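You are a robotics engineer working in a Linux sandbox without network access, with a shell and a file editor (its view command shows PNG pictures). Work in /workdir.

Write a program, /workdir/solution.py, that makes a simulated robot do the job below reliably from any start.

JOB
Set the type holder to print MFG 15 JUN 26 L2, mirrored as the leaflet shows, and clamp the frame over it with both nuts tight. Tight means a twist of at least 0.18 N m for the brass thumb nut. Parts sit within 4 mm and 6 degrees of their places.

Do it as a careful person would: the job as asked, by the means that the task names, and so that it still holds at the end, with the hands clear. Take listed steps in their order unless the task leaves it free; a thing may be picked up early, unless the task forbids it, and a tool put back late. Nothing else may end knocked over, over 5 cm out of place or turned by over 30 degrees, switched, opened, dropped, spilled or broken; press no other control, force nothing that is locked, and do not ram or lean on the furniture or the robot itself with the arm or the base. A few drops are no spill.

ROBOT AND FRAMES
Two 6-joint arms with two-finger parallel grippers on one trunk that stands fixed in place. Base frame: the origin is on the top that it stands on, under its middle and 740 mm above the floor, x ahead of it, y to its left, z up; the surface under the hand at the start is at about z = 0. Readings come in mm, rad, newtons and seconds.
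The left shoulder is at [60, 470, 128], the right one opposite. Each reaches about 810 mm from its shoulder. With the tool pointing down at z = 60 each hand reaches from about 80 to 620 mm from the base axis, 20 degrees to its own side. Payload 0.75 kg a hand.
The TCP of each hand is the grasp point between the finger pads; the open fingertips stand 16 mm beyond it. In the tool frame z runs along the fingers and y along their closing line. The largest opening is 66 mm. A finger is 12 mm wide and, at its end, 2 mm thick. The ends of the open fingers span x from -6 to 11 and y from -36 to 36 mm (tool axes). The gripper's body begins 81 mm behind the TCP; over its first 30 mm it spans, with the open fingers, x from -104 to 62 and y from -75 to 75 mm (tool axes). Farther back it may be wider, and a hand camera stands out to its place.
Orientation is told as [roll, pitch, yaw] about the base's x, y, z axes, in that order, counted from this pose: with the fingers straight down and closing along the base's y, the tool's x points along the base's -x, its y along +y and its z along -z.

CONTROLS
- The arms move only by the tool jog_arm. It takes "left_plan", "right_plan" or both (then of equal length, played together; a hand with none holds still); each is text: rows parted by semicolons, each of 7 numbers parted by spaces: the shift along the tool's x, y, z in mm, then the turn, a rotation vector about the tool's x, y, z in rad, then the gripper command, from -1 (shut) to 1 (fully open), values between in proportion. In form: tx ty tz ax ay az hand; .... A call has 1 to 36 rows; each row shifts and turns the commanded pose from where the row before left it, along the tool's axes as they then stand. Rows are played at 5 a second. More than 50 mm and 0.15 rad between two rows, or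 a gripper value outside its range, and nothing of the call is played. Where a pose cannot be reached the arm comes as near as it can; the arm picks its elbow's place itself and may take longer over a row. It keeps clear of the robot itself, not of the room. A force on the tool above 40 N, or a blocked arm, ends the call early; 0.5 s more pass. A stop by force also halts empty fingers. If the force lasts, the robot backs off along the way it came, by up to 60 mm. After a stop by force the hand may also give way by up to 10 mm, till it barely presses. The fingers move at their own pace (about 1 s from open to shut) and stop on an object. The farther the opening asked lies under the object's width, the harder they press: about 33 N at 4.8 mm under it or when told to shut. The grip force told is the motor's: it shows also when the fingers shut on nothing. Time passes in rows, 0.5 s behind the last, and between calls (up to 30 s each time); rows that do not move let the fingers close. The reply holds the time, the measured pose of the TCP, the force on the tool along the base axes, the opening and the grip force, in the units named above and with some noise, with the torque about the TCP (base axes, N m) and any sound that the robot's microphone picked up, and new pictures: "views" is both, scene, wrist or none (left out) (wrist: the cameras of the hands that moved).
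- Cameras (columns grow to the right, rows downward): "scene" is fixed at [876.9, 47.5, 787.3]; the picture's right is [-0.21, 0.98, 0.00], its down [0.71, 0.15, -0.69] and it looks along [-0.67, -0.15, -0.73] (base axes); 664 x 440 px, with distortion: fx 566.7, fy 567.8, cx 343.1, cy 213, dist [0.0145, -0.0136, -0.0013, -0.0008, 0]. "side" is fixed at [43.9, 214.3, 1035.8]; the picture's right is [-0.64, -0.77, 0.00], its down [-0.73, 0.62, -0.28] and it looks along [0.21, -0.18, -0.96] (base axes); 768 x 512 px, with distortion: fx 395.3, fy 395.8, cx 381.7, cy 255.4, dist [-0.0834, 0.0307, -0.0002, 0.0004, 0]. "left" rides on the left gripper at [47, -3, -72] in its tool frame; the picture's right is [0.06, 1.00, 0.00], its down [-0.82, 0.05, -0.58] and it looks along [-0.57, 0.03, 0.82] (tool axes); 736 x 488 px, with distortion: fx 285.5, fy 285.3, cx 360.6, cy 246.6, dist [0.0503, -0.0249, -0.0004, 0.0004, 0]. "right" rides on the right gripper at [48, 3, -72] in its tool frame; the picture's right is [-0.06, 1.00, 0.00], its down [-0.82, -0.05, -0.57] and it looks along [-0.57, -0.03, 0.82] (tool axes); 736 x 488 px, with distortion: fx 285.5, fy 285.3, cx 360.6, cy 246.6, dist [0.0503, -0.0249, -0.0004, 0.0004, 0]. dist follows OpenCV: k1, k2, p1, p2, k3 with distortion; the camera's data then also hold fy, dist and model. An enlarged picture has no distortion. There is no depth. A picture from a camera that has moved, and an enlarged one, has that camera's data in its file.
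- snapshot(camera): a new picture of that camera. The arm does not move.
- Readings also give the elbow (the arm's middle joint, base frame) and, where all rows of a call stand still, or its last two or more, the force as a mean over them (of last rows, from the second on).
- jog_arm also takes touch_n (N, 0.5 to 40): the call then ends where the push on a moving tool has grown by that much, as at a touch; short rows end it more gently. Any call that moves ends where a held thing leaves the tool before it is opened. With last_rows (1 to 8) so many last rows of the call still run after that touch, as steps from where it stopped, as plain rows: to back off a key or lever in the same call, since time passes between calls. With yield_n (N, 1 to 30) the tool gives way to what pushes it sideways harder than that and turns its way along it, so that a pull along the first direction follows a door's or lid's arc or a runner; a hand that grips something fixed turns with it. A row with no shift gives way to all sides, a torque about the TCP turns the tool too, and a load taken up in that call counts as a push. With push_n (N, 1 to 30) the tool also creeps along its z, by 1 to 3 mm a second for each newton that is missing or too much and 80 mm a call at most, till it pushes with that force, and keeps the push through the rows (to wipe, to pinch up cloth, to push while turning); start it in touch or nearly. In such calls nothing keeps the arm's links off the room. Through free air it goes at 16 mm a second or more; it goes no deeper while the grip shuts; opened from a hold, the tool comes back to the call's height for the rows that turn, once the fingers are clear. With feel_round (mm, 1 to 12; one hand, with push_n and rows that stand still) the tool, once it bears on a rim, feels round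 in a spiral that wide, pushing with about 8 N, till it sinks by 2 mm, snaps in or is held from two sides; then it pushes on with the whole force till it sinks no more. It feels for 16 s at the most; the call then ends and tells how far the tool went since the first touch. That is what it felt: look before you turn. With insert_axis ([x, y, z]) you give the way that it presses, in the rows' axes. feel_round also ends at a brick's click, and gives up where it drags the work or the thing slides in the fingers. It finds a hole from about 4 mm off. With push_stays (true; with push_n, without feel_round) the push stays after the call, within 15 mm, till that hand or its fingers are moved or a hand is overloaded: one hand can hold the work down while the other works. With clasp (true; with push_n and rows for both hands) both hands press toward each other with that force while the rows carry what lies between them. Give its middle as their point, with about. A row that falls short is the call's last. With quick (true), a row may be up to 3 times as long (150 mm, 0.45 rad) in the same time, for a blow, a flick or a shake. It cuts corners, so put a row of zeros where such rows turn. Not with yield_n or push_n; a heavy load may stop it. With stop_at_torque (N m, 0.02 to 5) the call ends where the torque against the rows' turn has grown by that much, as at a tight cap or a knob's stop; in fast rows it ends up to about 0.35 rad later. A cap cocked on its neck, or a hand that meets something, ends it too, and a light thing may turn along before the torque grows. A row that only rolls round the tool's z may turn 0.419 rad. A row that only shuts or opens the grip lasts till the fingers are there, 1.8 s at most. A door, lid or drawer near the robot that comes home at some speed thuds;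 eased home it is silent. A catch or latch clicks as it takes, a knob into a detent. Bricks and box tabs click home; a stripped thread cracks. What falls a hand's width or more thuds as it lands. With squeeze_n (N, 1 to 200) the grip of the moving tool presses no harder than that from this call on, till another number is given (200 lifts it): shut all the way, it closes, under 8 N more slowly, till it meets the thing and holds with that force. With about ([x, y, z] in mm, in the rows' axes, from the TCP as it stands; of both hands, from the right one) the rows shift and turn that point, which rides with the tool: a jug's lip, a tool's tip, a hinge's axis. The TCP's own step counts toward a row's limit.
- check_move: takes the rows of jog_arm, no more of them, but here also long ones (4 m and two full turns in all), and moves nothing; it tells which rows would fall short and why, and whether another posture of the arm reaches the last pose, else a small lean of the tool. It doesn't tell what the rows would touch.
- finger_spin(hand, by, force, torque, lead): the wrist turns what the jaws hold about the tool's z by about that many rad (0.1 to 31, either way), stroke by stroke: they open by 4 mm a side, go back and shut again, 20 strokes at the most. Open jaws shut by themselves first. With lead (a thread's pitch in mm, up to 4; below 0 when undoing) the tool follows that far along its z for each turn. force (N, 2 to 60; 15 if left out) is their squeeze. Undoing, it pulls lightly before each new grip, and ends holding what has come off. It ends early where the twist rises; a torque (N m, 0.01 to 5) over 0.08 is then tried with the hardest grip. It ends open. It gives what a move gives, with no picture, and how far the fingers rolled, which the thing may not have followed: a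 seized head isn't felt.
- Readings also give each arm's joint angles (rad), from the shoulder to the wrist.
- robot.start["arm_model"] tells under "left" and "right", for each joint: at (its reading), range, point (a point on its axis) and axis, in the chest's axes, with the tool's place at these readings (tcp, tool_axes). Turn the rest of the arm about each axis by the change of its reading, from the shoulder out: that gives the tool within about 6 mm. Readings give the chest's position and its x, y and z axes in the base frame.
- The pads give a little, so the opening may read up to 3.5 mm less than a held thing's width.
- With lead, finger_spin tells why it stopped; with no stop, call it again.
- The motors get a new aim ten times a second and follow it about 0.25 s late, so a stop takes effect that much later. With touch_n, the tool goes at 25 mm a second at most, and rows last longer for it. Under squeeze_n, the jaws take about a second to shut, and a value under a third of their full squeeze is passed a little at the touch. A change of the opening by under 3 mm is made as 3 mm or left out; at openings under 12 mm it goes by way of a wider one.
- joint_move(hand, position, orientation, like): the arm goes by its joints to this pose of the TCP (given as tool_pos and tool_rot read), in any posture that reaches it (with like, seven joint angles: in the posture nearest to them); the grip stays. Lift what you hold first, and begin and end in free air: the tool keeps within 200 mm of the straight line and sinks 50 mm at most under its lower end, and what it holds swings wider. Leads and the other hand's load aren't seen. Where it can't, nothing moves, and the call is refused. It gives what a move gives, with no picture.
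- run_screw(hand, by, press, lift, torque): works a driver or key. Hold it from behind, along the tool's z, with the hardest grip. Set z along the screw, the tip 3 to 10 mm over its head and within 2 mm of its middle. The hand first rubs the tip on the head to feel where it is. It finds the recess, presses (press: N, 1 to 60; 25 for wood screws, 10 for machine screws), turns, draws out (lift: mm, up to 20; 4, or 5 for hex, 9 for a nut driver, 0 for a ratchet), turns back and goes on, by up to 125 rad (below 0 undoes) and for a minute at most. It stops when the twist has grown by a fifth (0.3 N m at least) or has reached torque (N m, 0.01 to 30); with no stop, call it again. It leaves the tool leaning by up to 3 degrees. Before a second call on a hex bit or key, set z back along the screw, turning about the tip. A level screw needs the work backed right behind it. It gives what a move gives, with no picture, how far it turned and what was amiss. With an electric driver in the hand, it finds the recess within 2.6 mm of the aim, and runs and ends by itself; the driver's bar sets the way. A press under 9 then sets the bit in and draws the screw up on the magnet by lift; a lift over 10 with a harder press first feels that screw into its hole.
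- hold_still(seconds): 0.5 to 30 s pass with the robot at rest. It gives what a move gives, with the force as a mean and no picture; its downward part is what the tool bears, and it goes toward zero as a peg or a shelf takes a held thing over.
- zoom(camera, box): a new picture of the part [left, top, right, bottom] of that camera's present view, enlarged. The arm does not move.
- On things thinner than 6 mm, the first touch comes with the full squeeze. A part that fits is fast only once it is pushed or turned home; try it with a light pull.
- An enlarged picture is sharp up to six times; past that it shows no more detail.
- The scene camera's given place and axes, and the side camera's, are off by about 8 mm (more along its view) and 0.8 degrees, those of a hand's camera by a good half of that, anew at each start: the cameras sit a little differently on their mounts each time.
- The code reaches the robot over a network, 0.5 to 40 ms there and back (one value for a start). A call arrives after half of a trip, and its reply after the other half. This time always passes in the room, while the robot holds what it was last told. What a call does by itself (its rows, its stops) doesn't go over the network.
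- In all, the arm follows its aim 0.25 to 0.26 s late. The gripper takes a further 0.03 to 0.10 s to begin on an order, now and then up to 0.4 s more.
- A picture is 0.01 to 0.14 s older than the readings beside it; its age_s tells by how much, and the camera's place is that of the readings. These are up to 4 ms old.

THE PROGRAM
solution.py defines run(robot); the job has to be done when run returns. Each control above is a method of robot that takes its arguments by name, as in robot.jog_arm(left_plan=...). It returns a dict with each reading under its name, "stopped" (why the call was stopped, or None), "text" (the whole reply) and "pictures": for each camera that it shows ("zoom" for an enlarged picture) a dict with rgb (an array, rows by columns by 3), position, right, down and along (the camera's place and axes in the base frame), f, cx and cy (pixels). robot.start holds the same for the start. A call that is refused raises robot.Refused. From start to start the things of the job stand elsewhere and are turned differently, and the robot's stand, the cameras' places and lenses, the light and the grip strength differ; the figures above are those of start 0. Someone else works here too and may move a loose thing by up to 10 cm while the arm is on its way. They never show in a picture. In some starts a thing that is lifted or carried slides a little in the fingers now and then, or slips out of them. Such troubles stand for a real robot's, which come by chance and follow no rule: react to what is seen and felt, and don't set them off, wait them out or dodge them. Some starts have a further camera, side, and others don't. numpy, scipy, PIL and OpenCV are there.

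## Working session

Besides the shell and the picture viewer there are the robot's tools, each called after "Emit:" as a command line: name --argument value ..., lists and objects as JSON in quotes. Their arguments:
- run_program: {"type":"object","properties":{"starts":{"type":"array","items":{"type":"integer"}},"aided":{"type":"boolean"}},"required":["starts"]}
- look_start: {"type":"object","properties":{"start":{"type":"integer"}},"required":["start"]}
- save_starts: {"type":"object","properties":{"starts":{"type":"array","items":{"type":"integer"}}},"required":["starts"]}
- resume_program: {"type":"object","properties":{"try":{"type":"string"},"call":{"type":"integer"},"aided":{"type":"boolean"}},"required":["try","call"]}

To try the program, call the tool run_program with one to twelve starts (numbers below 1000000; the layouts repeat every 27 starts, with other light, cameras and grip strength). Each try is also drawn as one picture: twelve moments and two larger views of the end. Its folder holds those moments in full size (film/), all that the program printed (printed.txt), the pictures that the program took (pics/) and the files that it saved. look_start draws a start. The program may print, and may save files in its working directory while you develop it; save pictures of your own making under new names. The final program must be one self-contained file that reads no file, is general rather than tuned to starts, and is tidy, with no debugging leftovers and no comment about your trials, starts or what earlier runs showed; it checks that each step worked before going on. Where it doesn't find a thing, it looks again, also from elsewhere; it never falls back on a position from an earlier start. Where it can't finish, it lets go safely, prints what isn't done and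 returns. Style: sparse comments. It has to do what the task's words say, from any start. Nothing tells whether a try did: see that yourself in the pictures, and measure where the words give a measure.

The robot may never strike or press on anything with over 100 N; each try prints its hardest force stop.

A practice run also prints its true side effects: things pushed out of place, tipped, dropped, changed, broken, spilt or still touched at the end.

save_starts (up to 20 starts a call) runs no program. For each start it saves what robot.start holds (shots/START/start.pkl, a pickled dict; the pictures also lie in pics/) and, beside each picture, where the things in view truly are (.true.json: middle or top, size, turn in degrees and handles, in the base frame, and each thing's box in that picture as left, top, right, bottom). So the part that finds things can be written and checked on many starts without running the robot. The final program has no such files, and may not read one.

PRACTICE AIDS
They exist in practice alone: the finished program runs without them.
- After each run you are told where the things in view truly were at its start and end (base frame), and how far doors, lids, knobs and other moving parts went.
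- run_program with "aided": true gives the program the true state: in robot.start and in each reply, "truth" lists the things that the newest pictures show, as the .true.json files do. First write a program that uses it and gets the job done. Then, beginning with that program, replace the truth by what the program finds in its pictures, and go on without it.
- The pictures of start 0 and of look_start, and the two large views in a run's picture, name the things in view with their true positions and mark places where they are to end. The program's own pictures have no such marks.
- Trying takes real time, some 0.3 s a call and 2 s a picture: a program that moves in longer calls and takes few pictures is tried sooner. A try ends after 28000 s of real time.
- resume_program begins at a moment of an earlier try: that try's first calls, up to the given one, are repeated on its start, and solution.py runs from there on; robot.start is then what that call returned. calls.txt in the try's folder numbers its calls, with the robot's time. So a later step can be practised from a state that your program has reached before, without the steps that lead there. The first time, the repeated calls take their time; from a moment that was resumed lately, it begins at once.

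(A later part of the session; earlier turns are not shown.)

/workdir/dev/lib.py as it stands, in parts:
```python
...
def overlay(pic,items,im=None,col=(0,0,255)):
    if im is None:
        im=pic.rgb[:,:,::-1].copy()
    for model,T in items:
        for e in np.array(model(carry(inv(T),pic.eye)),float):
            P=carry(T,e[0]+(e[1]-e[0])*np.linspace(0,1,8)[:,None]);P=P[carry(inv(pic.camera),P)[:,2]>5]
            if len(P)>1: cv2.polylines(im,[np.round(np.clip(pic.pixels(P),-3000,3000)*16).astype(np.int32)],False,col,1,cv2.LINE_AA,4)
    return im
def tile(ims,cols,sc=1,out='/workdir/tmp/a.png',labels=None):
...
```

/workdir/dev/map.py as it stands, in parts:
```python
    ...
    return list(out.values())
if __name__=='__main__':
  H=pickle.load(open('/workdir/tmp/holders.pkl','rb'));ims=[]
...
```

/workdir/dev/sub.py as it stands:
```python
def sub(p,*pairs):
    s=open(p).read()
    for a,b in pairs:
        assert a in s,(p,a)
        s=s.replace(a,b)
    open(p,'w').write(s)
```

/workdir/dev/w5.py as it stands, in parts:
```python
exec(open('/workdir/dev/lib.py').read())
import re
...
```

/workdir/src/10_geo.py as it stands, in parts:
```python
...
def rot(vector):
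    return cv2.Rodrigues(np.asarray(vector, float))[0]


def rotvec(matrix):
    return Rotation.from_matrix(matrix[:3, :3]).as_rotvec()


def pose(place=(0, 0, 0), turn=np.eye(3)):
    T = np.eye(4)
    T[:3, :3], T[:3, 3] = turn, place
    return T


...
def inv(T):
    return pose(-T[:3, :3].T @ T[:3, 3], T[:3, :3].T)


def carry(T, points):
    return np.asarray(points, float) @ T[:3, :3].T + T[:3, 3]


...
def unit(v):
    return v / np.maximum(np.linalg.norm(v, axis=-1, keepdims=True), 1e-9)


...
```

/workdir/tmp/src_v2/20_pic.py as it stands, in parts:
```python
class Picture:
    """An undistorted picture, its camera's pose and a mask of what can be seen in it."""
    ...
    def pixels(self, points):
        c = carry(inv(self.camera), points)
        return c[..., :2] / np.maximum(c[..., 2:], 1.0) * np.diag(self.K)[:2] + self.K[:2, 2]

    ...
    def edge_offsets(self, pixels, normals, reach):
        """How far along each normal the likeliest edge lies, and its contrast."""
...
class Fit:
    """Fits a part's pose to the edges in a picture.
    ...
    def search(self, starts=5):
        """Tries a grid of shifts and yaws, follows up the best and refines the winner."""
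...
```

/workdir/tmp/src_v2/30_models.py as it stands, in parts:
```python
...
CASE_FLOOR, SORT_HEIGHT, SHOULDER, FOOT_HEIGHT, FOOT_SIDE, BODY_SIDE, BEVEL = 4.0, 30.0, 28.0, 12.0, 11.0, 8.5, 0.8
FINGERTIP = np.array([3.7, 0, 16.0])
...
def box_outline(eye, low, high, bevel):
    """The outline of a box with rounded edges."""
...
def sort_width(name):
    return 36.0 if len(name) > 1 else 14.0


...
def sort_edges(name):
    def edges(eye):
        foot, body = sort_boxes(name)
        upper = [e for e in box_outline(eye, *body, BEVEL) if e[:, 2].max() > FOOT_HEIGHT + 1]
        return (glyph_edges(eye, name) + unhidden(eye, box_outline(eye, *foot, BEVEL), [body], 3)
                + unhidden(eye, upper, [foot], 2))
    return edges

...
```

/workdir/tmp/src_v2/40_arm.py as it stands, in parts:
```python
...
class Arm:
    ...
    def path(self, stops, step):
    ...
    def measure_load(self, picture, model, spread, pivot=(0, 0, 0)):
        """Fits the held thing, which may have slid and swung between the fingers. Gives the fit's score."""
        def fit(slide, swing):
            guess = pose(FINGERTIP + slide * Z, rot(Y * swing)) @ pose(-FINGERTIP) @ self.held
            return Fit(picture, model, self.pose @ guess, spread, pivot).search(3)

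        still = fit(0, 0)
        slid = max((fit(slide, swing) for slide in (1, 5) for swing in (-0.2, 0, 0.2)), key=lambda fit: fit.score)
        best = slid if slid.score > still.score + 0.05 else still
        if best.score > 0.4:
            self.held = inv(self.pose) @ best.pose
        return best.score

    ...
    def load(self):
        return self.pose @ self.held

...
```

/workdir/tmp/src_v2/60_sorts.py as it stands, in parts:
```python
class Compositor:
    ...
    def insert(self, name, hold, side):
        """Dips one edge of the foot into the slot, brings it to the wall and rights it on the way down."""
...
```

```bash
cd /workdir && cat src/80_nuts.py src/90_run.py; cat dev/debug.py dev/d2.py dev/resume.py dev/lib.py
```

```text
class Fitter:
    """Screws the nuts down, each with the arm on its side."""

    OPEN, CARRY, STROKE = 44.0, 110.0, 4.5
    # A weak grip slips round the nut before the higher twist is reached.
    SEATING, TWISTS = 0.13, (0.27, 0.27, 0.27, 0.2, 0.2, 0.14, 0.14)

    def __init__(self, bench):
        self.bench = bench
        self.loose, self.threaded, self.tried = [], set(), set()

    def survey(self, wanted):
        """Looks the table over till so many loose nuts are known, each with the picture that shows it."""
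        bench, self.loose = self.bench, []
        x, y = bench.holder[:2, 3]
        views = [(bench.right, x - 5, y - 50, 240), (bench.right, 210, -280, 300), (bench.right, 70, -220, 270),
                 (bench.right, 370, -280, 280), (bench.right, 130, -90, 260), (bench.right, x + 70, y - 60, 250),
                 (bench.left, x - 20, y + 130, 250), (bench.left, 80, 200, 270), (bench.left, 330, 250, 280)]
        for arm, *view in views:
            picture = bench.overview(arm, *view)
            for rough in find_nuts(picture):
                if all(norm((rough.pose - T)[:2, 3]) > 24 for T, _ in self.loose):
                    for fit in find_nuts(arm.look(rough.pose[:3, 3], 110)):
                        if norm((fit.pose - rough.pose)[:2, 3]) < 10 and bench.beside_holder(fit.pose):
                            self.loose.append((pose((*rough.pose[:2, 3], NUT_HEIGHT)), picture))
            if len(self.loose) >= wanted:
                return
        if not self.loose:
            raise Trouble("no loose nut was found")

    @staticmethod
    def hold(yaw, tilt=0.0):
        """The hand's pose in a nut's frame, with the nut's middle between the fingertips."""
        return pointing((0, 0, -NUT_HEIGHT / 2), yaw, tilt) @ pose((3 - 6 * abs(tilt)) * Z - FINGERTIP)

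    def best_hold(self, arm, T, picture, tilts, bend=0.8):
        """The hold that leaves the most room for the fingers and the hand, if there is one."""
        green, wall = picture.tint(GREEN), self.bench.wall(picture, T)
        landing = np.array([(x, side * y, 0) for x in (-3, 10) for y in (21, 27, 33) for side in (-1, 1)])
        holds = []
        for tilt in tilts:
            for yaw in np.arange(24) * np.pi / 12:
                grasp = T @ self.hold(yaw, tilt)
                spots = picture.pixels(carry(grasp, landing) * (1, 1, 0))
                bare = np.where(picture.shows(spots), picture.sample(spots, green) > 0.06, 0.7).mean()
                room = self.bench.clearance(grasp, self.OPEN, wall)
                if room > 2:
                    holds.append((min(room, 22) + 50 * bare - 25 * abs(tilt) + 2 * np.cos(yaw - arm.easy_yaw), yaw, tilt))
        return next((self.hold(yaw, tilt) for _, yaw, tilt in sorted(holds, reverse=True)
                     if self.bench.can_take(arm, T @ self.hold(yaw, tilt), self.CARRY, bend)), None)

    def pick(self, arm, T, hold):
        arm.opening = self.OPEN
        self.bench.travel(arm, shifted(T @ hold, Z * 70), self.CARRY, 6)
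        fit = min(find_nuts(arm.look(T[:3, 3], 140)), key=lambda fit: norm((fit.pose - T)[:2, 3]), default=None)
        if fit is None or norm((fit.pose - T)[:2, 3]) > 30:
            raise Trouble("the nut isn't where it was")
        T = pose(fit.pose[:3, 3])
        arm.settle(shifted(T @ hold, Z * 24), 2.5, 2)
        fit = Fit(arm.look(carry(T, (0, 0, -5)), 90), nut_edges, T, [3, 3, 3, 0.01, 0.01, 1e-4]).search(3)
        if fit.score < 0.4:
            raise Trouble("the nut wasn't seen clearly")
        T = pose(fit.pose[:3, 3])
        self.bench.take(arm, T @ hold, T)
        self.check_held(arm, hold)

    @staticmethod
    def check_held(arm, hold):
        if not 21.5 < arm.width < 28:
            raise Trouble("the nut isn't in the fingers")
        picture = arm.look(carry(arm.load, (0, 0, -5)), 90)
        if arm.measure_load(picture, nut_edges, [2, 1.5, 2, 0.03, 0.03, 1e-4]) < 0.4:
            raise Trouble("the nut isn't seen in the fingers")
        slide = carry(inv(arm.held), FINGERTIP) - carry(hold, FINGERTIP)
        if abs(slide).max() > 5.5 or norm(np.cross(arm.held[:3, 2], hold[2, :3])) > 0.12:
            raise Trouble("the nut has slid in the fingers")

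    def relay(self, arm, T, picture):
        """Brings a nut to where this arm can take it upright."""
        bench = self.bench
        leans = (-0.2, 0.2, -0.4, 0.4, -0.6, 0.6)
        for carrier, tilts in ((bench.other(arm), [0]), (arm, leans), (bench.other(arm), leans)):
            bench.clear_for(carrier)
            hold = self.best_hold(carrier, T, picture, tilts)
            if hold is not None:
                break
        else:
            raise Trouble("a nut is out of reach")
        tilt = -np.arcsin(hold[2, 0])
        aim = np.array([170, 0 if carrier is not arm else arm.chain.shoulder[1] * 0.4])
        for x in (150, bench.holder[0, 3] + 60):
            view = bench.overview(carrier, x, aim[1] + carrier.chain.shoulder[1] * 0.1)
            spots = bench.bare_spots(view, 36)
            for spot in spots[np.argsort(np.linalg.norm((spots - aim) * (0.5, 1), axis=1))][:90:3]:
                stage = pose((*spot, NUT_HEIGHT))
                if arm.reaches(stage @ self.hold(arm.easy_yaw), bend=0.95):
                    landing = self.best_hold(carrier, stage, view, [tilt])
                    if landing is not None and bench.clearance(stage @ self.hold(0), self.OPEN) > 8:
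                        self.pick(carrier, T, hold)
                        bench.put_down(carrier, stage @ landing, self.CARRY)
                        return stage, view
        raise Trouble("there is no room to hand a nut over")

    def start_thread(self, arm, stud, hold):
        """Sets the nut on the stud, gives it its first turn and tries it with a light pull."""
        bench, top = self.bench, stud[:3, 3]
        yaw = min((0, np.pi), key=lambda yaw: (arm.chain.wound(arm.joints_for(pointing(top + 20 * Z, yaw))) + 2.6) % (2 * np.pi))

        def at(back, height):
            return pointing(top + Z * height, yaw) @ pose(-X * back - point)

        point = carry(arm.held, (0, 0, -NUT_HEIGHT))
        bench.travel(arm, at(22, 50), self.CARRY, 8, step=25)
        self.check_held(arm, hold)
        point = carry(arm.held, (0, 0, -NUT_HEIGHT))
        bench.sight_holder(arm, 6, carry(arm.load, nut_corners()), model=line_edges(bench.row, framed_edges))
        arm.settle(at(20, 15), 2.5, 2, step=10)
        nut = carry(arm.load, nut_corners())
        bench.sight_holder(arm, 2, nut, model=line_edges(bench.row, framed_edges))
        picture = arm.look(top, 60)
        fit = Fit(picture, stud_edges, stud, [1.5, 1.5, 0.3, 1e-4, 1e-4, 1e-4], free=picture.without(nut)).search(3)
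        if fit.score > 0.4:
            arm.correct(stud @ inv(fit.pose))
        arm.settle(at(0, 11), 1.5, 2, step=8)
        arm.settle(at(0, 3.5), 0.9, 4, step=5)
        origin, arm.origin = arm.origin, None
        arm.move(at(0, -5), step=2)
        arm.spin(top - 5 * Z, point, min(2.7 - arm.chain.wound(arm.joints), self.STROKE), wobble=3)
        arm.move(pose(top + 8 * Z - arm.pose[:3, :3] @ point, arm.pose[:3, :3]), step=4)
        if not 21.5 < arm.width < 28:
            raise Trouble("the nut left the fingers")
        if carry(arm.pose, point)[2] - top[2] > 3:
            arm.origin = origin
            return False
        arm.move(pose(top - 2 * Z - arm.pose[:3, :3] @ point, arm.pose[:3, :3]), step=4)
        return True

    def stroke(self, arm, stud, angle, twist):
        """Takes a fresh grip on the nut and turns it by angle or up to that twist. Gives why it stopped."""
        place = stud[:3, 3] - 4 * Z
        arm.grip(38)
        arm.rebase()
        wound = arm.chain.wound(arm.joints)
        arm.spin(place, FINGERTIP, np.clip(wound - 0.3, -self.STROKE / 2, self.STROKE / 2 - angle) - wound)
        arm.settle(pointing(place, yaw_of(arm.pose @ pose(turn=FINGERS_DOWN))) @ pose(-FINGERTIP), 2.2, 2, step=5)
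        if not 21.5 < arm.grip(0) < 28:
            self.threaded.discard(arm)
            raise Trouble("the nut isn't on its stud")
        return arm.spin(place, FINGERTIP, angle, stop_at_torque=twist)

    def run_down(self, arm, stud):
        """Turns the nut till it seats, then in short strokes till it holds against the twist."""
        seatings = 0
        for _ in range(18):
            if self.stroke(arm, stud, self.STROKE, self.SEATING):
                for twist in self.TWISTS:
                    if "torque" in self.stroke(arm, stud, 0.45, twist) and 21.5 < arm.width < 28:
                        return
                seatings += 1
                if seatings == 3:
                    break
        raise Trouble("the nut didn't get tight")

    def nut_gap(self, arm, stud):
        """How far a nut on this stud is seen to stand above the frame; None if there is none."""
        bench, top = self.bench, stud[:3, 3]
        seat = shifted(stud, Z * (FRAME_THICKNESS + NUT_HEIGHT - STUD_HEIGHT))
        bench.clear_for(arm)
        bench.travel(arm, pointing(top + (-35, 0, 75), 0), 125, 8)
        bench.sight_holder(arm, 8, carry(seat, nut_corners()), model=line_edges(bench.row, framed_edges))
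        bench.sight_holder(arm, 1, carry(seat, nut_corners()), model=line_edges(bench.row, holder_base))
        picture = arm.look(top, 90)
        for fit in find_nuts(picture, seat[2, 3] - NUT_HEIGHT + 3):
            ray = fit.pose[:3, 3] - picture.eye
            point = picture.eye + ray * ((top - picture.eye)[:2] @ ray[:2]) / (ray[:2] @ ray[:2])
            if norm((point - top)[:2]) < 5 and -6 < point[2] - seat[2, 3] < 14:
                return point[2] - seat[2, 3]
        return None

    def fetch(self, arm):
        bench = self.bench
        if not self.loose:
            self.survey(2 - len(self.threaded))
        self.loose.sort(key=lambda nut: nut[0][1, 3] * np.sign(arm.chain.shoulder[1]))
        T, picture = self.loose.pop()
        for bend in (0.98, 0.8):
            bench.clear_for(arm)
            hold = self.best_hold(arm, T, picture, [0], bend)
            if hold is not None:
                self.pick(arm, T, hold)
                return hold
            if bend > 0.8:
                T, picture = self.relay(arm, T, picture)
        raise Trouble("the nut is out of reach")

    def fasten(self, arm, u):
        stud = self.bench.in_holder(u, 0, STUD_HEIGHT)
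        again = arm in self.tried
        self.tried.add(arm)
        if again:
            self.loose = []
        if again and (self.nut_gap(arm, stud) is not None or arm in self.threaded):
            arm.grip(self.OPEN)
            for height in (30, 12, -4):
                arm.settle(pointing(stud[:3, 3] + Z * height, 0) @ pose(-FINGERTIP), 2, 3, step=10)
        else:
            hold = self.fetch(arm)
            if not any(self.start_thread(arm, stud, hold) for _ in range(4)):
                raise Trouble("the nut didn't take on its stud")
        self.threaded.add(arm)
        self.run_down(arm, stud)
        arm.grip(38)
        arm.rise(60)
        gap = self.nut_gap(arm, stud)
        if gap is None or gap > 5:
            raise Trouble("the nut isn't down on the frame")


def persist(bench, step, tries=8):
    """Repeats a step till it works. Tells whether it did."""
    for bench.setbacks in range(tries):
        try:
            if bench.problem:
                bench.free_hands()
            step()
            bench.problem = None
            return True
        except Exception as error:
            bench.problem = error
    return False


def run(robot):
    bench = Bench(robot)
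    compositor, framer, fitter = Compositor(bench), Framer(bench), Fitter(bench)
    steps = [("finding the holder", bench.prepare),
             *((f"setting {name}", partial(compositor.step, k)) for k, name in enumerate(LINE)),
             ("laying the frame", framer.fit_frame)]
    nuts = [(f"tightening the {arm.side} nut", partial(fitter.fasten, arm, u))
            for arm, u in ((bench.right, STUD_AT), (bench.left, -STUD_AT))]
    for k, (_, step) in enumerate(steps):
        if not persist(bench, step):
            print(f"Stopped: {bench.problem}. Not done: {', '.join(name for name, _ in steps[k:] + nuts)}.")
            break
    else:
        for name, step in nuts:
            if not persist(bench, step):
                print(f"Not done: {name}: {bench.problem}.")
    if not persist(bench, bench.withdraw):
        print(f"The hands may not be clear: {bench.problem}.")
import pickle,os,sys,time
np.set_printoptions(precision=1,suppress=True,linewidth=200)
os.makedirs('ov',exist_ok=True);_log=open('log.txt','w',buffering=1);_n=[0];_B=[];_M=[]
def log(*a): print(*a,file=_log)
def _where():
    f=sys._getframe(2);out=[]
    while f and len(out)<2:
        if f.f_code.co_name not in('_move','_search','search','<lambda>','<listcomp>','_grip','grip','measure'):out.append(f.f_code.co_name)
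        f=f.f_back
    return '<'.join(out)
def _pp(T): return f'{T[:3,3]} {np.degrees(rotvec(T))}'
_om=Arm.move
def _move(self,*stops,**k):
    q0=self.present();err=None
    try: stop=_om(self,*stops,**k)
    except OutOfReach: raise
    except Trouble as e: stop,err=str(e),e
    ok=not stop;goal=self.chain.forward(self.goal)
    miss=self.reading[:3,3]-goal[:3,3];r=np.degrees(rotvec(self.reading[:3,:3]@goal[:3,:3].T))
    log(f"{self.reply['clock']:.0f} {self.side[0]} {_where()} at{self.pose[:3,3]} miss{miss}{r} F{self.force} w{self.width} g{self.reply[self.side+'_finger_force']:.0f}",'' if ok else 'STOP '+str(self.reply['stopped'])[:110]+f" M{self.reply[self.side+'_moment']}",*[l for l in self.reply['text'].split('\n') if not l.startswith(('left_','right_','chest','clock','left joints','right joints'))])
    if not ok and not k.get('stop_at_torque'): print(f"{self.reply['clock']:.0f} {_where()} {str(self.reply['stopped']).split(':')[-1][:40] if 'left the' not in str(self.reply['stopped']) else 'SLIP'} {self.pose[:3,3].round()}")
    if err: raise err
    return stop
Arm.move=_move
_os=Fit.search
def _search(self,*a,**k):
    _os(self,*a,**k);p=self.picture;_n[0]+=1;w=_where()
    if not w.startswith('calibrate') and not (w.startswith('fit<') and sys._getframe(1).f_locals.get('slide')):
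        im=p.rgb[:,:,::-1].copy();im[self.free==0]//=2
        try:
            for q in self.points(self.change,600)[1]: cv2.circle(im,(int(q[0]*16),int(q[1]*16)),14,(255,0,255),-1,cv2.LINE_AA,4)
        except Exception: pass
        cv2.imwrite(f'ov/{_n[0]:03d}.jpg',im,[1,88])
        log(f"   fit{_n[0]} {w} s{self.score:.2f} n{self.count} d{self.change[:3]}{np.degrees(self.change[3:])} e{self.error[:3]}",'H:'+_pp(inv(_B[0].holder)@self.pose) if _B and _B[0].holder is not None and 'sight' not in w else '')
    return self
Fit.search=_search
_ob=Bench.__init__
def _bi(self,r): _ob(self,r);_B.append(self)
Bench.__init__=_bi
_ot=Trouble.__init__
def _ti(self,*a): _ot(self,*a);log('!!',*a)
Trouble.__init__=_ti
import traceback
_op=persist
def persist(bench,step,tries=8):
    def wrapped():
        log('##',getattr(step,'func',step).__name__,getattr(step,'args',[''])[-1])
        try: step()
        except Exception as e:
            print(f"{max(bench.left.reply['clock'],bench.right.reply['clock']):.0f} {type(e).__name__ if not isinstance(e,Trouble) else ''} {str(e)[:60] if 'left the tool' not in str(e) else ''}")
            log(traceback.format_exc() if not isinstance(e,Trouble) else '!!! '+str(e));raise
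    r=_op(bench,wrapped,tries)
    pickle.dump((bench.holder,bench.row,[(a.offset,a.lean,a.mount) for a in(bench.left,bench.right)]),open(f'state{len(bench.row)}.pkl','wb'))
    return r
_og=Fitter.nut_gap
def _ng(s,*a):
    g=_og(s,*a);log('gap',g);return g
Fitter.nut_gap=_ng
for _c in (Compositor,Framer,Fitter):
    def _w(o):
        def check_held(s,*a):
            arm=getattr(s,'arm',None) or a[0]
            try: o(s,*a) if not isinstance(s,Fitter) else o(*a)
            finally: log('   held',carry(inv(arm.held),FINGERTIP)-carry(a[-1],FINGERTIP),np.degrees(rotvec(arm.held@a[-1])))
        return check_held
    _c.check_held=_w(_c.check_held)
_ml=Arm.measure_load;_mn=[0]
def _measure_load(self,picture,model,spread,pivot=(0,0,0)):
    name=model.__closure__[0].cell_contents if model.__closure__ else model.__name__
    before=self.held.copy();s=_ml(self,picture,model,spread,pivot);_mn[0]+=1
    pickle.dump(dict(rgb=picture.rgb,K=picture.K,free=picture.free,camera=inv(self.pose)@picture.camera,name=name,before=before,after=self.held,spread=spread,pivot=pivot,down=self.pose[2,:3]),open(f'ov/load{_mn[0]:03d}.pkl','wb'))
    return s
Arm.measure_load=_measure_load
def run(robot):
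    b=Bench(robot);b.prepare();c=Compositor(b);arm=b.left
    for k,name in enumerate(['1','L','5','2','6','1','L','MFG']):
        def step():
            arm.opening=36;T=c.locate(name);hold=c.setting_hold(name,T)
            if hold is None: return
            try:
                c.pick(name,T,hold)
                b.travel(arm,b.in_holder(-20,3,34)@inv(arm.held),100,8,step=25);c.check_held(name,hold)
            finally: b.free_hands()
        persist(b,step,1)
import pickle,os,re
class Wrap:
    def __init__(s,robot):
        s._r=robot;n=int(re.search(r'start(\d+)',os.getcwd()).group(1))
        s.start=dict(pickle.load(open(f'/workdir/shots/{n}/start.pkl','rb')))
        s.start.update({k:v for k,v in robot.hold_still(seconds=0.5).items() if k.startswith(('left_','right_'))})
    def __getattr__(s,k): return getattr(s._r,k)
def resumed(robot):
    w=Wrap(robot);b=Bench(w)
    for a in (b.left,b.right):
        width=a.width;a.width=66;a.calibrate(Picture(w.start['pictures'][a.side]));a.width=width
    return b
def keep(b):
    pickle.dump((b.holder,b.row,[(a.offset,a.lean,a.mount) for a in(b.left,b.right)]),open('state.pkl','wb'))
def restore(b,path):
    b.holder,b.row,arms=pickle.load(open(path,'rb'))
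    for a,(a_o,a_l,a_m) in zip((b.left,b.right),arms): a.offset,a.lean,a.mount=a_o,a_l,a_m
import glob,pickle,json,sys,time
for _f in sorted(glob.glob('/workdir/src/*.py')): exec(compile(open(_f).read(),_f,'exec'))
np.set_printoptions(precision=2,suppress=True,linewidth=200)
def loadpic(path):
    d=json.load(open(path[:-4]+'.json')); d['rgb']=cv2.imread(path)[:,:,::-1].copy(); return d
def readpose(r,h): return pose(r[h+'_tool_pos'],Rotation.from_euler('xyz',r[h+'_tool_rot']).as_matrix()@FINGERS_DOWN)
def overlay(pic,items,im=None,col=(0,0,255)):
    if im is None:
        im=pic.rgb[:,:,::-1].copy()
    for model,T in items:
        for e in np.array(model(carry(inv(T),pic.eye)),float):
            P=carry(T,e[0]+(e[1]-e[0])*np.linspace(0,1,8)[:,None]);P=P[carry(inv(pic.camera),P)[:,2]>5]
            if len(P)>1: cv2.polylines(im,[np.round(np.clip(pic.pixels(P),-3000,3000)*16).astype(np.int32)],False,col,1,cv2.LINE_AA,4)
    return im
def tile(ims,cols,sc=1,out='/workdir/tmp/a.png',labels=None):
    ims=[cv2.resize(i,None,fx=sc,fy=sc,interpolation=cv2.INTER_AREA if sc<1 else cv2.INTER_CUBIC) for i in ims]
    H=max(i.shape[0] for i in ims);W=max(i.shape[1] for i in ims);rows=(len(ims)+cols-1)//cols
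    c=np.zeros((rows*H,cols*W,3),np.uint8)
    for k,i in enumerate(ims):
        i=np.ascontiguousarray(i)
        if labels: cv2.putText(i,str(labels[k]),(3,14),0,0.45,(0,255,255),1)
        c[k//cols*H:k//cols*H+i.shape[0],k%cols*W:k%cols*W+i.shape[1]]=i
    cv2.imwrite(out,c)
```

```bash
cd /workdir && ls runs/037_start*/ov/load*.pkl | wc -l; cat runs/037_start*/printed.txt | head -40; cat > dev/t_load.py <<'EOF'
import sys; sys.path.insert(0,'/workdir/dev')
from lib import *
def mk(d):
    p=Picture.__new__(Picture);p.K=d['K'];p.rgb=d['rgb'];p.h,p.w=p.rgb.shape[:2];p.free=d['free'];p.soft=cv2.GaussianBlur(p.rgb.astype(np.float32),(0,0),0.8);p.camera=d['camera'];p._distances=None
    return p
if __name__=='__main__':
  for f in sorted(glob.glob('/workdir/runs/037_start*/ov/load*.pkl')):
    d=pickle.load(open(f,'rb'));p=mk(d);model=sort_edges(d['name'])
    out=[]
    for slide,swing in [(0,0)]+[(s,w) for s in (1,5) for w in (-0.2,0,0.2)]:
        guess=pose(FINGERTIP+slide*Z,rot(Y*swing))@pose(-FINGERTIP)@d['before']
        fit=Fit(p,model,guess,d['spread'],d['pivot']).search(3)
        dt=carry(inv(fit.pose),FINGERTIP)-carry(inv(d['before']),FINGERTIP);dr=np.degrees(rotvec(inv(d['before'])@fit.pose))
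        out.append((fit.score,dt,dr))
    b=max(out[1:],key=lambda o:o[0])
    print(f[-28:-4].replace('/ov/load',' '),d['name'].ljust(3),'still %.2f'%out[0][0],out[0][1].round(1),out[0][2].round(0),' best %.2f'%b[0],b[1].round(1),b[2].round(0))
EOF
python3 dev/t_load.py
```

```text
56
173  1 isn't where it was
252  MFG isn't in the fingers
149  1 isn't where it was
s/037_start10 001 1   still 0.80 [-0.2 -0.1 -0.9] [-0. -2. -0.]  best 0.85 [-2.2 -0.1  5.2] [  0. -10.   0.]
s/037_start10 002 1   still 0.79 [-1.   0.   0.6] [-0.  2.  0.]  best 0.79 [-1.   0.   0.6] [-0.  2.  0.]
s/037_start10 003 L   still 0.73 [ 0.7 -0.1 -1.4] [ 0. -1. -0.]  best 0.75 [ 0.7 -0.1 -1.4] [ 0. -1. -0.]
s/037_start10 004 L   still 0.79 [-0.4  0.1  0.4] [-0.  1. -0.]  best 0.79 [-0.4  0.1  0.4] [-0.  1. -0.]
s/037_start10 005 5   still 0.76 [-0.8 -0.1  0.9] [ 0. -1. -0.]  best 0.77 [-0.8 -0.1  0.9] [ 0. -1. -0.]
s/037_start10 006 5   still 0.79 [-0.7  0.1  0.6] [-0.  1. -0.]  best 0.80 [-0.7  0.   0.6] [-0.  1. -0.]
s/037_start10 007 2   still 0.73 [-0.7  0.  -1.6] [-0. -0. -0.]  best 0.75 [-0.7  0.  -1.6] [-0. -1. -0.]
s/037_start10 008 2   still 0.69 [-0.4  0.   0.4] [ 0.  0. -0.]  best 0.70 [-0.4  0.   0.4] [ 0.  0. -0.]
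s/037_start10 009 6   still 0.82 [-1.5  0.1 -0.2] [-0.  0. -0.]  best 0.81 [-1.4  0.1 -0.2] [-0.  0. -0.]
s/037_start10 010 6   still 0.76 [ 0.4 -0.1 -0.4] [-0. -0. -0.]  best 0.80 [ 0.4 -0.1 -0.3] [ 0. -0.  0.]
s/037_start10 011 1   still 0.72 [-1.4 -0.  -0.1] [-0. -1. -0.]  best 0.77 [-4.6  0.1  0.5] [-0.  9.  0.]
s/037_start10 012 1   still 0.76 [-0.2 -0.1  0.1] [-0.  0. -0.]  best 0.76 [-0.2 -0.1  0.2] [-0.  0. -0.]
s/037_start10 013 L   still 0.77 [-1.  -0.2 -0.8] [ 0. -2. -0.]  best 0.78 [-5.1  0.1 -0.3] [ 0. 13.  0.]
s/037_start10 014 L   still 0.71 [0.  0.1 0. ] [-0. -0. -0.]  best 0.73 [-4.2  0.3  0.4] [ 0. 15.  0.]
s/037_start10 015 MFG still 0.67 [-2.1  0.1  0.2] [0. 1. 0.]  best 0.67 [-2.1  0.1  0.2] [0. 1. 0.]
s/037_start10 016 MFG still 0.70 [-0.  -0.1  0. ] [0. 0. 0.]  best 0.70 [-0.  -0.1  0. ] [0. 0. 0.]
ns/037_start3 001 1   still 0.79 [-1.6 -0.4 -1.2] [ 0. -0.  0.]  best 0.92 [-4.  -0.5 -1. ] [-0.  9.  0.]
ns/037_start3 002 1   still 0.94 [-0.3  0.1  0.1] [ 0.  0. -0.]  best 0.93 [-0.3  0.1  0.1] [ 0. -0. -0.]
ns/037_start3 003 L   still 0.91 [-1.2 -0.3 -0.9] [ 0. -1. -0.]  best 0.91 [-1.4 -0.3 -0.8] [ 0. -1. -0.]
ns/037_start3 004 L   still 0.80 [-0.2  0.   0.2] [-0.  0. -0.]  best 0.81 [-0.2  0.   0.2] [-0.  0. -0.]
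ns/037_start3 005 5   still 0.76 [-1.7 -0.4 -1.2] [-0. -1. -0.]  best 0.78 [-1.8 -0.4 -1.1] [-0. -0. -0.]
ns/037_start3 006 5   still 0.73 [-0.1  0.1  1.7] [-1.  1. -0.]  best 0.72 [-0.1  0.1  1.7] [-1.  1. -0.]
ns/037_start3 007 2   still 0.76 [-0.8 -0.4 -1.4] [ 0. -1. -0.]  best 0.76 [-0.8 -0.4 -1.4] [ 0. -1. -0.]
ns/037_start3 008 2   still 0.72 [0.1 0.1 2.2] [-0.  1. -0.]  best 0.72 [0.2 0.1 2.2] [-0.  1. -0.]
ns/037_start3 009 6   still 0.73 [-2.6 -0.3 -0.3] [-0.  1. -0.]  best 0.78 [-1.2 -0.4 -1.7] [-0. -0.  0.]
ns/037_start3 010 6   still 0.70 [-1. -0.  1.] [-0.  1. -0.]  best 0.78 [-1.6 -0.   1.5] [ 0.  1. -0.]
ns/037_start3 011 L   still 0.90 [-1.3 -0.3 -0.7] [-0. -1. -0.]  best 0.91 [-1.2 -0.3 -0.7] [-0. -1. -0.]
ns/037_start3 012 L   still 0.81 [-1.2 -0.   1. ] [ 0.  1. -0.]  best 0.81 [-1.1 -0.   0.9] [ 0.  1. -0.]
ns/037_start3 013 MFG still 0.65 [-1.8 -0.3  0.4] [-1. -0. -1.]  best 0.65 [-1.8 -0.3  0.4] [-1. -0. -1.]
ns/037_start3 014 MFG still 0.65 [-0.1 -0.2  0.2] [1. 0. 0.]  best 0.65 [-0.1 -0.2  0.2] [1. 0. 0.]
ns/037_start7 001 1   still 0.79 [ 1.2 -0.1 -0.5] [-0. -2.  0.]  best 0.92 [-3.4 -0.   1.8] [0. 6. 0.]
ns/037_start7 002 1   still 0.99 [-0.   0.1  0.1] [-0.  0. -0.]  best 0.99 [-0.   0.1  0. ] [-0.  0. -0.]
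ns/037_start7 003 L   still 0.72 [-0.6 -0.2  0.2] [0. 2. 0.]  best 0.79 [-3.6 -0.   1.3] [-0.  9.  0.]
ns/037_start7 004 L   still 0.90 [-0.1  0.2  0. ] [-0. -0. -0.]  best 0.90 [0.1 0.2 0. ] [-0. -0. -0.]
ns/037_start7 005 5   still 0.69 [-1.1 -0.3  0.4] [-0. -0. -0.]  best 0.76 [-1.6 -0.2  0.8] [-0.  2. -0.]
ns/037_start7 006 5   still 0.76 [ 0.7  0.  -0.4] [-0. -1. -0.]  best 0.76 [ 0.7  0.  -0.4] [-0. -1. -0.]
ns/037_start7 007 2   still 0.67 [-0.3 -0.2 -0.1] [ 0. -0. -0.]  best 0.74 [-0.  -0.2 -0.3] [-0. -1. -1.]
ns/037_start7 008 2   still 0.73 [-0.2  0.   1.8] [0. 1. 0.]  best 0.75 [-0.5  0.   1.8] [0. 3. 0.]
ns/037_start7 009 6   still 0.64 [-1.7 -0.2  0.7] [0. 1. 0.]  best 0.66 [-1.8 -0.3  0.8] [0. 1. 0.]
ns/037_start7 010 6   still 0.76 [ 0.6  0.  -0.5] [-1. -0. -0.]  best 0.76 [ 0.6  0.  -0.5] [-1. -1.  0.]
ns/037_start7 011 1   still 0.76 [ 1.6 -0.1 -0.8] [-0. -2.  0.]  best 0.93 [-3.5 -0.   1.9] [0. 7. 0.]
ns/037_start7 012 1   still 0.92 [-0.   0.2  0.1] [ 0. -0. -0.]  best 0.92 [-0.   0.2  0.1] [ 0. -0. -0.]
ns/037_start7 013 L   still 0.79 [ 1.5 -0.1  0.7] [-1.  0. -0.]  best 0.79 [ 1.4 -0.1  0.7] [-1.  0. -0.]
ns/037_start7 014 L   still 0.77 [-0.6  0.   0.4] [0. 1. 0.]  best 0.91 [-4.4  0.2  1.9] [ 0.  8. -0.]
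ns/037_start8 001 1   still 0.73 [-0.1 -0.4  0.1] [ 0.  0. -0.]  best 0.87 [-4.2 -0.6  2.2] [ 0.  6. -0.]
ns/037_start8 002 1   still 0.92 [-0.4 -0.4  0.1] [-0. -0. -0.]  best 0.92 [-0.4 -0.4  0.1] [-0.  0. -0.]
ns/037_start8 003 L   still 0.60 [-1.7 -0.6 -0.1] [-0.  2. -0.]  best 0.84 [-5.1 -1.2  1. ] [-0.  9. -0.]
ns/037_start8 004 L   still 0.69 [-0.5  0.7 -0.3] [-0.  3. -0.]  best 0.75 [-0.2  0.7  0.1] [-0. -0. -0.]
ns/037_start8 005 5   still 0.74 [-1.1 -0.4 -0.8] [-0. -0. -0.]  best 0.77 [-1.2 -0.4 -0.7] [-1. -0. -1.]
ns/037_start8 006 5   still 0.86 [-0.8 -0.2  0.5] [-0.  1. -1.]  best 0.88 [-0.9 -0.2  0.6] [-0.  1. -1.]
ns/037_start8 007 6   still 0.64 [-2.2 -0.6  0.9] [-0.  1. -1.]  best 0.70 [-2.5 -0.6  1. ] [-0.  1. -0.]
ns/037_start8 008 6   still 0.71 [-0.   0.1  0. ] [-0. -0. -0.]  best 0.75 [ 0.2  0.1 -0.1] [-0. -0. -0.]
ns/037_start8 009 L   still 0.71 [-3.5 -0.6  1. ] [-0. -1. -0.]  best 0.84 [-5.8 -0.5  0.5] [-0.  8. -0.]
ns/037_start8 010 L   still 0.77 [-0.5  0.1 -0.4] [-0.  3. -0.]  best 0.84 [-0.2 -0.   0. ] [-1.  0. -1.]
ns/037_start8 011 MFG still 0.65 [-0.8 -0.6 -0.5] [-0. -0. -1.]  best 0.69 [-0.8 -0.6 -0.5] [-0. -1. -1.]
ns/037_start8 012 MFG still 0.64 [-0.1  0.   0.1] [ 0.  0. -0.]  best 0.65 [-0.1  0.   0.1] [ 0.  0. -0.]
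```

```bash
cd /workdir && cat > dev/t_load2.py <<'EOF'
import sys; sys.path.insert(0,'/workdir/dev')
from lib import *
from t_load import mk
ims=[]
for f in ['3/ov/load001','7/ov/load011','8/ov/load003']:
    d=pickle.load(open('/workdir/runs/037_start'+f+'.pkl','rb'));p=mk(d);model=sort_edges(d['name'])
    still=Fit(p,model,d['before'],d['spread'],d['pivot']).search(3)
    ims+=[p.rgb[:,170:570,::-1].copy(),overlay(p,[(model,still.pose)],col=(255,0,0))[:,170:570],overlay(p,[(model,d['after'])],col=(255,0,0))[:,170:570]]
tile(ims,3,1)
EOF
python3 dev/t_load2.py
```

```text
(no output)
```

View /workdir/tmp/a.png

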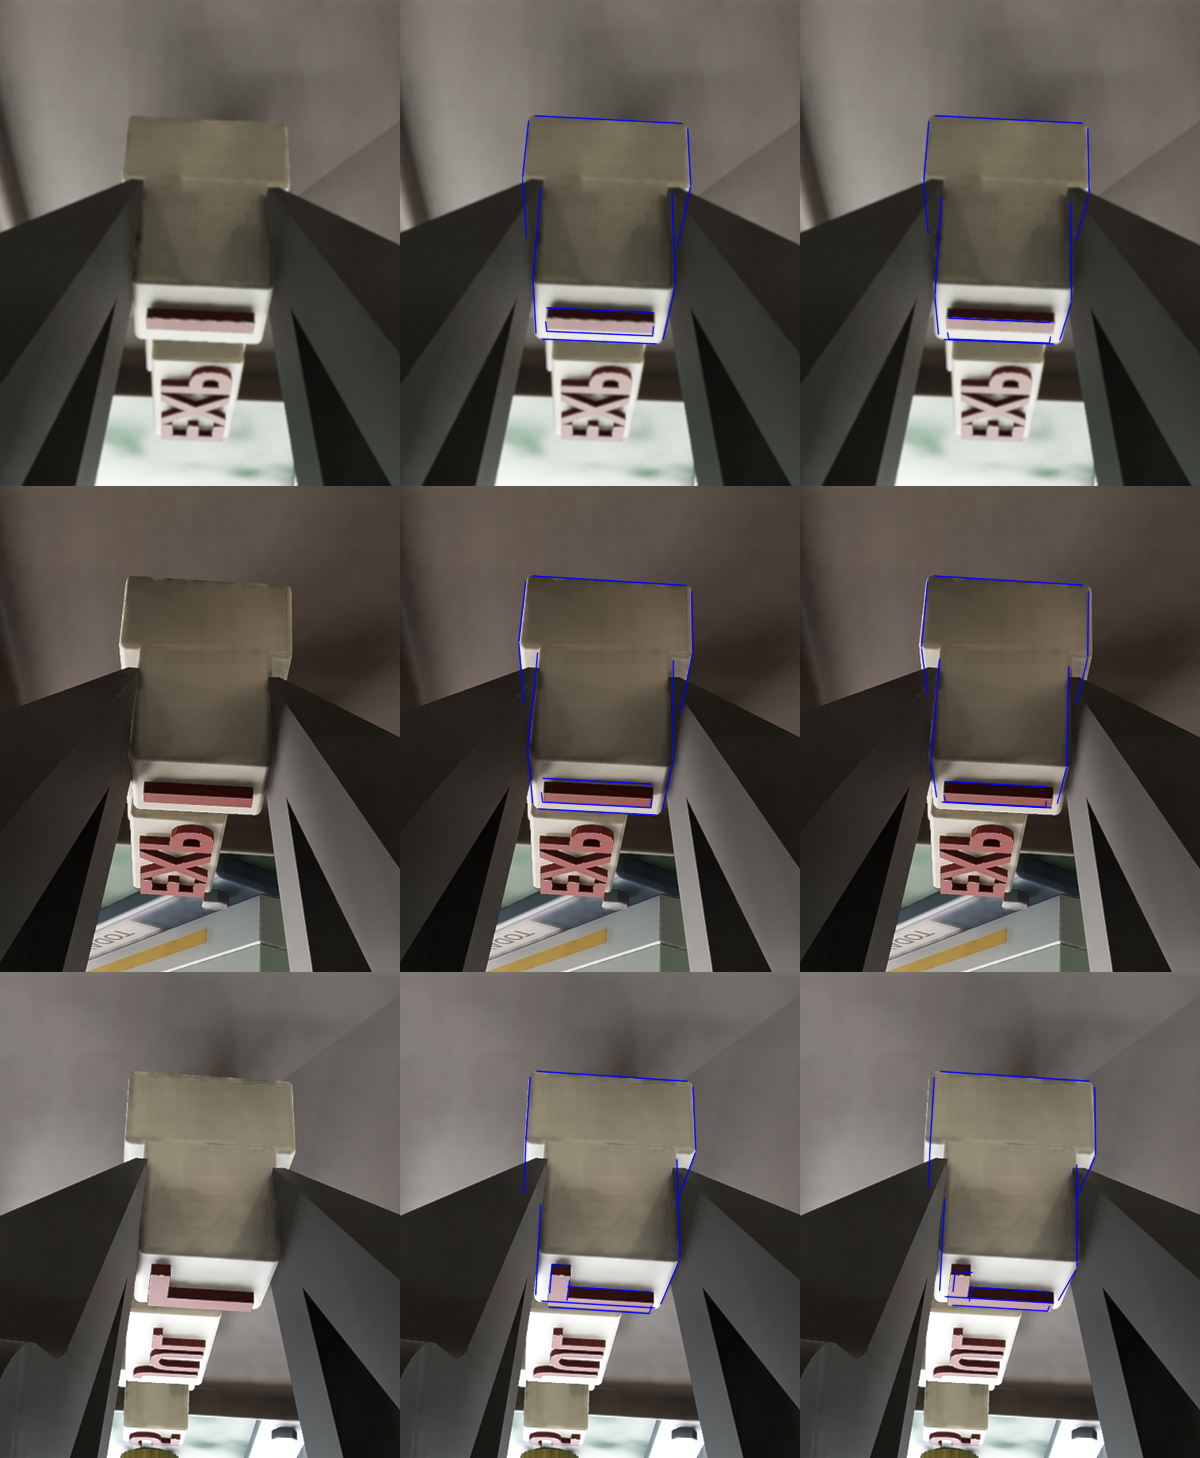

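```bash
cd /workdir && cat > dev/t_load3.py <<'EOF'
import sys; sys.path.insert(0,'/workdir/dev')
from lib import *
from t_load import mk
def edges2(name,dx,dz,foot):
    base=sort_edges(name);half=sort_width(name)/2
    def edges(eye):
        e=base(eye)
        if abs(eye[0])>half+3 and eye[2]>SHOULDER+3:
            x=np.sign(eye[0])*(half-dx)
            e=e+[((x,-BODY_SIDE+1,SHOULDER-dz),(x,BODY_SIDE-1,SHOULDER-dz))]
        return e
    return edges
# residual of the crease under the still fit
for f in sorted(glob.glob('/workdir/runs/037_start*/ov/load*.pkl'))[::2]:
    d=pickle.load(open(f,'rb'));p=mk(d);name=d['name']
    if name in '1L': continue
    fit=Fit(p,sort_edges(name),d['before'],d['spread'],d['pivot']).search(3)
    eye=carry(inv(fit.pose),p.eye);half=sort_width(name)/2;x=np.sign(eye[0])*(half-0.23)
    P=carry(fit.pose,[(x,y,SHOULDER-0.23) for y in np.linspace(-6,6,9)]);px=p.pixels(P);t=unit(px[-1]-px[0]);n=np.tile(t[::-1]*[1,-1],(9,1))
    up=p.pixels(carry(fit.pose,(x,0,SHOULDER+0.77)))-px[4]
    o,c=p.edge_offsets(px,n,6)
    print(f[-22:-4],name,eye.round(0),'off px',np.median(o*np.sign(up@n[0])).round(1),'px/mm z',abs(up@n[0]).round(1),np.median(c).round(0))
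EOF
python3 dev/t_load3.py
```

```text
start10/ov/load005 5 [-78.   2.  84.] off px 4.2 px/mm z 6.7 54.0
start10/ov/load007 2 [-78.   2.  81.] off px 4.2 px/mm z 6.9 61.0
start10/ov/load009 6 [-79.   2.  82.] off px 4.5 px/mm z 6.8 62.0
start10/ov/load015 MFG [-78.   3.  82.] off px 1.8 px/mm z 7.1 13.0
_start3/ov/load005 5 [-72.  -3.  85.] off px 3.9 px/mm z 6.5 49.0
_start3/ov/load007 2 [-77.  -3.  79.] off px 3.7 px/mm z 7.0 55.0
_start3/ov/load009 6 [-74.  -3.  85.] off px 3.3 px/mm z 6.4 47.0
_start3/ov/load013 MFG [-70.  -4.  86.] off px 1.3 px/mm z 6.4 13.0
_start7/ov/load005 5 [-86.  -1.  75.] off px 3.7 px/mm z 7.2 44.0
_start7/ov/load007 2 [-85.  -1.  75.] off px 3.7 px/mm z 7.4 42.0
_start7/ov/load009 6 [-86.  -0.  76.] off px 3.8 px/mm z 7.2 21.0
_start8/ov/load005 5 [-85. -10.  75.] off px 3.6 px/mm z 7.3 64.0
_start8/ov/load007 6 [-88. -10.  74.] off px 3.3 px/mm z 7.2 63.0
_start8/ov/load011 MFG [-82. -10.  75.] off px 1.7 px/mm z 7.8 14.0
```

```bash
cd /workdir && python3 - <<'EOF'
import sys; sys.path.insert(0,'dev')
from sub import sub
sub('src/30_models.py',("""        upper = [e for e in box_outline(eye, *body, BEVEL) if e[:, 2].max() > FOOT_HEIGHT + 1]
""","""        upper = [e for e in box_outline(eye, *body, BEVEL) if e[:, 2].max() > FOOT_HEIGHT + 1]
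        if len(name) == 1 and abs(eye[0]) > 30 and eye[2] > 50:
            upper.append(np.array([(np.sign(eye[0]) * (body[1][0] - 0.6), y, SHOULDER) for y in (-7.5, 7.5)]))
"""))
EOF
python3 dev/t_load.py | grep -E ' (1|L)   still'
```

```text
s/037_start10 001 1   still 0.76 [-1.2  0.  -0.3] [-0.  0.  0.]  best 0.81 [-1.4  0.1 -0.2] [-0.  0.  0.]
s/037_start10 002 1   still 0.83 [-1.2  0.1  0.8] [-0.  2.  0.]  best 0.83 [-1.3  0.1  0.8] [-0.  2.  0.]
s/037_start10 003 L   still 0.64 [-0.3  0.  -0.5] [0. 0. 0.]  best 0.76 [ 0.3 -0.1 -1.1] [ 0. -0. -0.]
s/037_start10 004 L   still 0.81 [-0.7  0.1  0.6] [ 0.  1. -0.]  best 0.81 [-0.7  0.1  0.6] [ 0.  1. -0.]
s/037_start10 011 1   still 0.78 [-1.7  0.   0. ] [-0. -0.  0.]  best 0.79 [-4.6  0.1  0.5] [-0.  9.  0.]
s/037_start10 012 1   still 0.82 [-0.5 -0.   0.3] [-0.  1. -0.]  best 0.83 [-0.5 -0.   0.4] [-0.  1. -0.]
s/037_start10 013 L   still 0.68 [-2.2  0.   0.1] [ 0. -0. -0.]  best 0.79 [-2.5  0.1  0.4] [ 0.  0. -0.]
s/037_start10 014 L   still 0.69 [-1.   0.1  0.8] [ 0.  2. -0.]  best 0.80 [-0.6  0.1  0.5] [-0.  1. -0.]
ns/037_start3 001 1   still 0.82 [-1.6 -0.4 -1.2] [ 0. -0.  0.]  best 0.92 [-4.  -0.4 -1. ] [0. 8. 0.]
ns/037_start3 002 1   still 0.83 [0.8 0.1 1. ] [ 0. -8.  0.]  best 0.85 [0.9 0.1 0.9] [ 0. -8.  0.]
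ns/037_start3 003 L   still 0.91 [-1.7 -0.4 -0.5] [ 0. -0.  0.]  best 0.91 [-1.7 -0.4 -0.5] [ 0. -0. -0.]
ns/037_start3 004 L   still 0.81 [-0.7 -0.   0.6] [0. 1. 0.]  best 0.81 [-0.7 -0.   0.6] [0. 1. 0.]
ns/037_start3 011 L   still 0.90 [-1.6 -0.3 -0.5] [-0. -0.  0.]  best 0.93 [-1.8 -0.4 -0.3] [ 0. -0.  0.]
ns/037_start3 012 L   still 0.84 [-1.  -0.   0.9] [ 0.  1. -0.]  best 0.84 [-1.  -0.   0.9] [ 0.  1. -0.]
ns/037_start7 001 1   still 0.77 [ 0.3 -0.4 -0.1] [0. 0. 0.]  best 0.82 [ 0.4 -0.1 -0.2] [-0.  0.  0.]
ns/037_start7 002 1   still 0.97 [0.1 0.1 0. ] [-0. -0. -0.]  best 0.98 [0.1 0.1 0. ] [-0. -0. -0.]
ns/037_start7 003 L   still 0.69 [-0.6 -0.2  0.3] [-0.  2.  0.]  best 0.72 [-3.6 -0.   1.3] [-0.  9.  0.]
ns/037_start7 004 L   still 0.72 [ 3.6 -0.1 -1.4] [-0. -8. -0.]  best 0.72 [ 3.6 -0.1 -1.5] [-0. -8. -0.]
ns/037_start7 011 1   still 0.81 [ 0.8 -0.2 -0.4] [-0.  0.  0.]  best 0.82 [-3.5 -0.   1.9] [0. 7. 0.]
ns/037_start7 012 1   still 0.82 [ 0.8  0.1 -0.2] [-0. -1. -0.]  best 0.85 [ 3.6 -0.1 -1.8] [-0. -5. -0.]
ns/037_start7 013 L   still 0.79 [ 1.4 -0.1  0.8] [-1.  1. -0.]  best 0.80 [ 1.3 -0.1  0.8] [-1.  1. -0.]
ns/037_start7 014 L   still 0.79 [-0.6  0.   0.5] [0. 1. 0.]  best 0.84 [-4.4  0.2  1.9] [ 0.  8. -0.]
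ns/037_start8 001 1   still 0.76 [-0.2 -0.4  0.1] [ 0.  0. -0.]  best 0.78 [-4.3 -0.6  2.2] [ 0.  6. -0.]
ns/037_start8 002 1   still 0.80 [-0.3 -0.4  0.1] [-0. -0. -0.]  best 0.81 [-0.7  0.2 -1.9] [ 0. 11. -0.]
ns/037_start8 003 L   still 0.70 [-2.  -0.6  0.3] [-0.  2.  0.]  best 0.70 [-2.  -0.6  0.3] [-0.  2.  0.]
ns/037_start8 004 L   still 0.69 [ 2.8  0.7 -0.5] [ 0. -7. -0.]  best 0.70 [ 2.8  0.7 -0.5] [ 0. -7. -0.]
ns/037_start8 009 L   still 0.73 [-3.  -0.6 -0. ] [-0.  1.  0.]  best 0.74 [-3.  -0.6 -0. ] [-0.  1.  0.]
ns/037_start8 010 L   still 0.69 [ 3.4  0.1 -1. ] [-0. -8. -0.]  best 0.67 [ 2.6 -0.1 -0.4] [-1. -7. -1.]
```

```bash
cd /workdir && sed -i 's/slid.score > still.score + 0.05/slid.score > still.score + 0.15/' src/40_arm.py && cat dev/lg.sh; dev/lg.sh 037_start7 235 262 220; echo; dev/lg.sh 037_start8 165 175 220
```

```text
#!/bin/bash
# lg.sh run from to : compact log between clock times
awk -v a=$2 -v b=$3 '/^[0-9]+ /{t=$1} t>=a&&t<=b' runs/$1/log.txt | sed 's/ e\[[^]]*\]//; s/\]\[[^]]*\] F/] F/; s/<<genexpr>//; s/ g[0-9]* *$//; s/stopped in row [0-9]* ([a-z]* hand): //; s/; the commanded pose[^M]*//; s/ *stops so far.*//; s/\[ */[/g' | tr -s ' ' | cut -c1-${4:-130}
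235 l travel<pick at[175. 282. 98.9] miss[1.7 -2.1 1.8] F[-3.5 2.2 -1.9] w36.1
 fit123 pick<step s0.87 n288 d[-2.8 0.1 3.7][1.1 -0.4 -2.2] H:[-338. -58. -28.3] [1.2 0. 33.3]
236 l settle<pick at[175. 282.1 66.1] miss[0.9 -1.9 3.3] F[0.7 1.2 3.6] w36.1
237 l settle<pick at[174.9 283.5 61.9] miss[0.8 -0.5 -0.9] F[-0.5 -0.6 5. ] w36.1
 fit124 pick<step s0.61 n289 d[-0.4 -1.8 -0.6][1. -0.2 -0. ] H:[-337.4 -59.3 -28.9] [1. 0.1 33.3]
238 l settle<take at[172.2 283. 50.3] miss[-0.2 -0.4 1. ] F[1.8 0.8 4.3] w36.1
239 l settle<take at[174.5 283.6 40.8] miss[2.1 0.2 0.5] F[-0.3 -0.4 3.1] w36.1
240 l settle<take at[172.2 282.3 40.3] miss[-0.2 -1.1 0. ] F[1.7 -5.6 -0.4] w36.1
242 l take<pick at[172.2 282.7 40.5] miss[-0.2 -0.7 0.2] F[1.2 -5.8 0.2] w16.0
243 l take<pick at[171.9 283. 53.4] miss[-0.5 -0.4 -0.9] F[1.1 -0.3 -6.2] w12.2
!! MFG isn't in the fingers
 held [1. 0. 0.] [0. 0. 0.]
244 l travel<put_down at[172.8 282.3 58.8] miss[-0.2 -0.3 0.5] F[2.1 0.9 -6.1] w12.2
245 l lower<put_down at[172.3 281.9 53.4] miss[-0.5 -0.4 -0.4] F[1. 0.4 3.8] w12.2
246 l lower<put_down at[173.6 279.1 52.8] miss[0.8 -3.2 4. ] F[-0.9 5.7 13.3] w12.5
247 l lower<put_down at[172.6 280.2 53. ] miss[-0.2 -2.1 1.2] F[0.6 -0.3 -3.8] w12.5
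248 l put_down<free_hands at[172.8 279.2 53.3] miss[0. -3.1 1.5] F[2.7 -1.2 -2. ] w36.5
250 l rise<put_down at[168.1 280.9 101.8] miss[-4.7 1.7 -1.5] F[2. 0.7 -4.6] w36.5
252 l rise<free_hands at[167.4 282.1 129.4] miss[-0.7 1.2 -0.6] F[1.8 -0.3 -5. ] w36.5
!!! MFG isn't in the fingers

165 l settle<take at[169. 258.2 36.8] miss[-1.1 0.1 0.7] F[2.3 -0.8 3.1] w35.7
166 l take<pick at[168.9 258.9 36. ] miss[-1.2 0.8 -0.1] F[1.5 1.2 1.5] w15.9
167 l take<pick at[168.6 259.6 49.8] miss[-1.5 1.5 -0.3] F[0.2 1.1 -6.2] w15.9
 fit79 fit<measure_load s0.71 n106 d[3.4 0.6 -1. ][-0.3 -0.9 -0.2] H:[-305.6 -64.4 -20.8] [0.1 -1. -6. ]
 held [-5.7 -0.5 1.3] [0.1 8.3 -0. ]
172 l travel<step at[236. -20.7 96.9] miss[-1.9 0.2 -6.4] F[-3.5 8. 0.6] w15.9
 fit86 fit<measure_load s0.77 n119 d[0.8 -0.1 -0. ][-0.2 2.7 -0.2] H:[-21.5 1.7 27.3] [-0.5 3.9 -0.2]
 held [-5.9 -0.6 1.3] [1.1 8.4 0.5]
```

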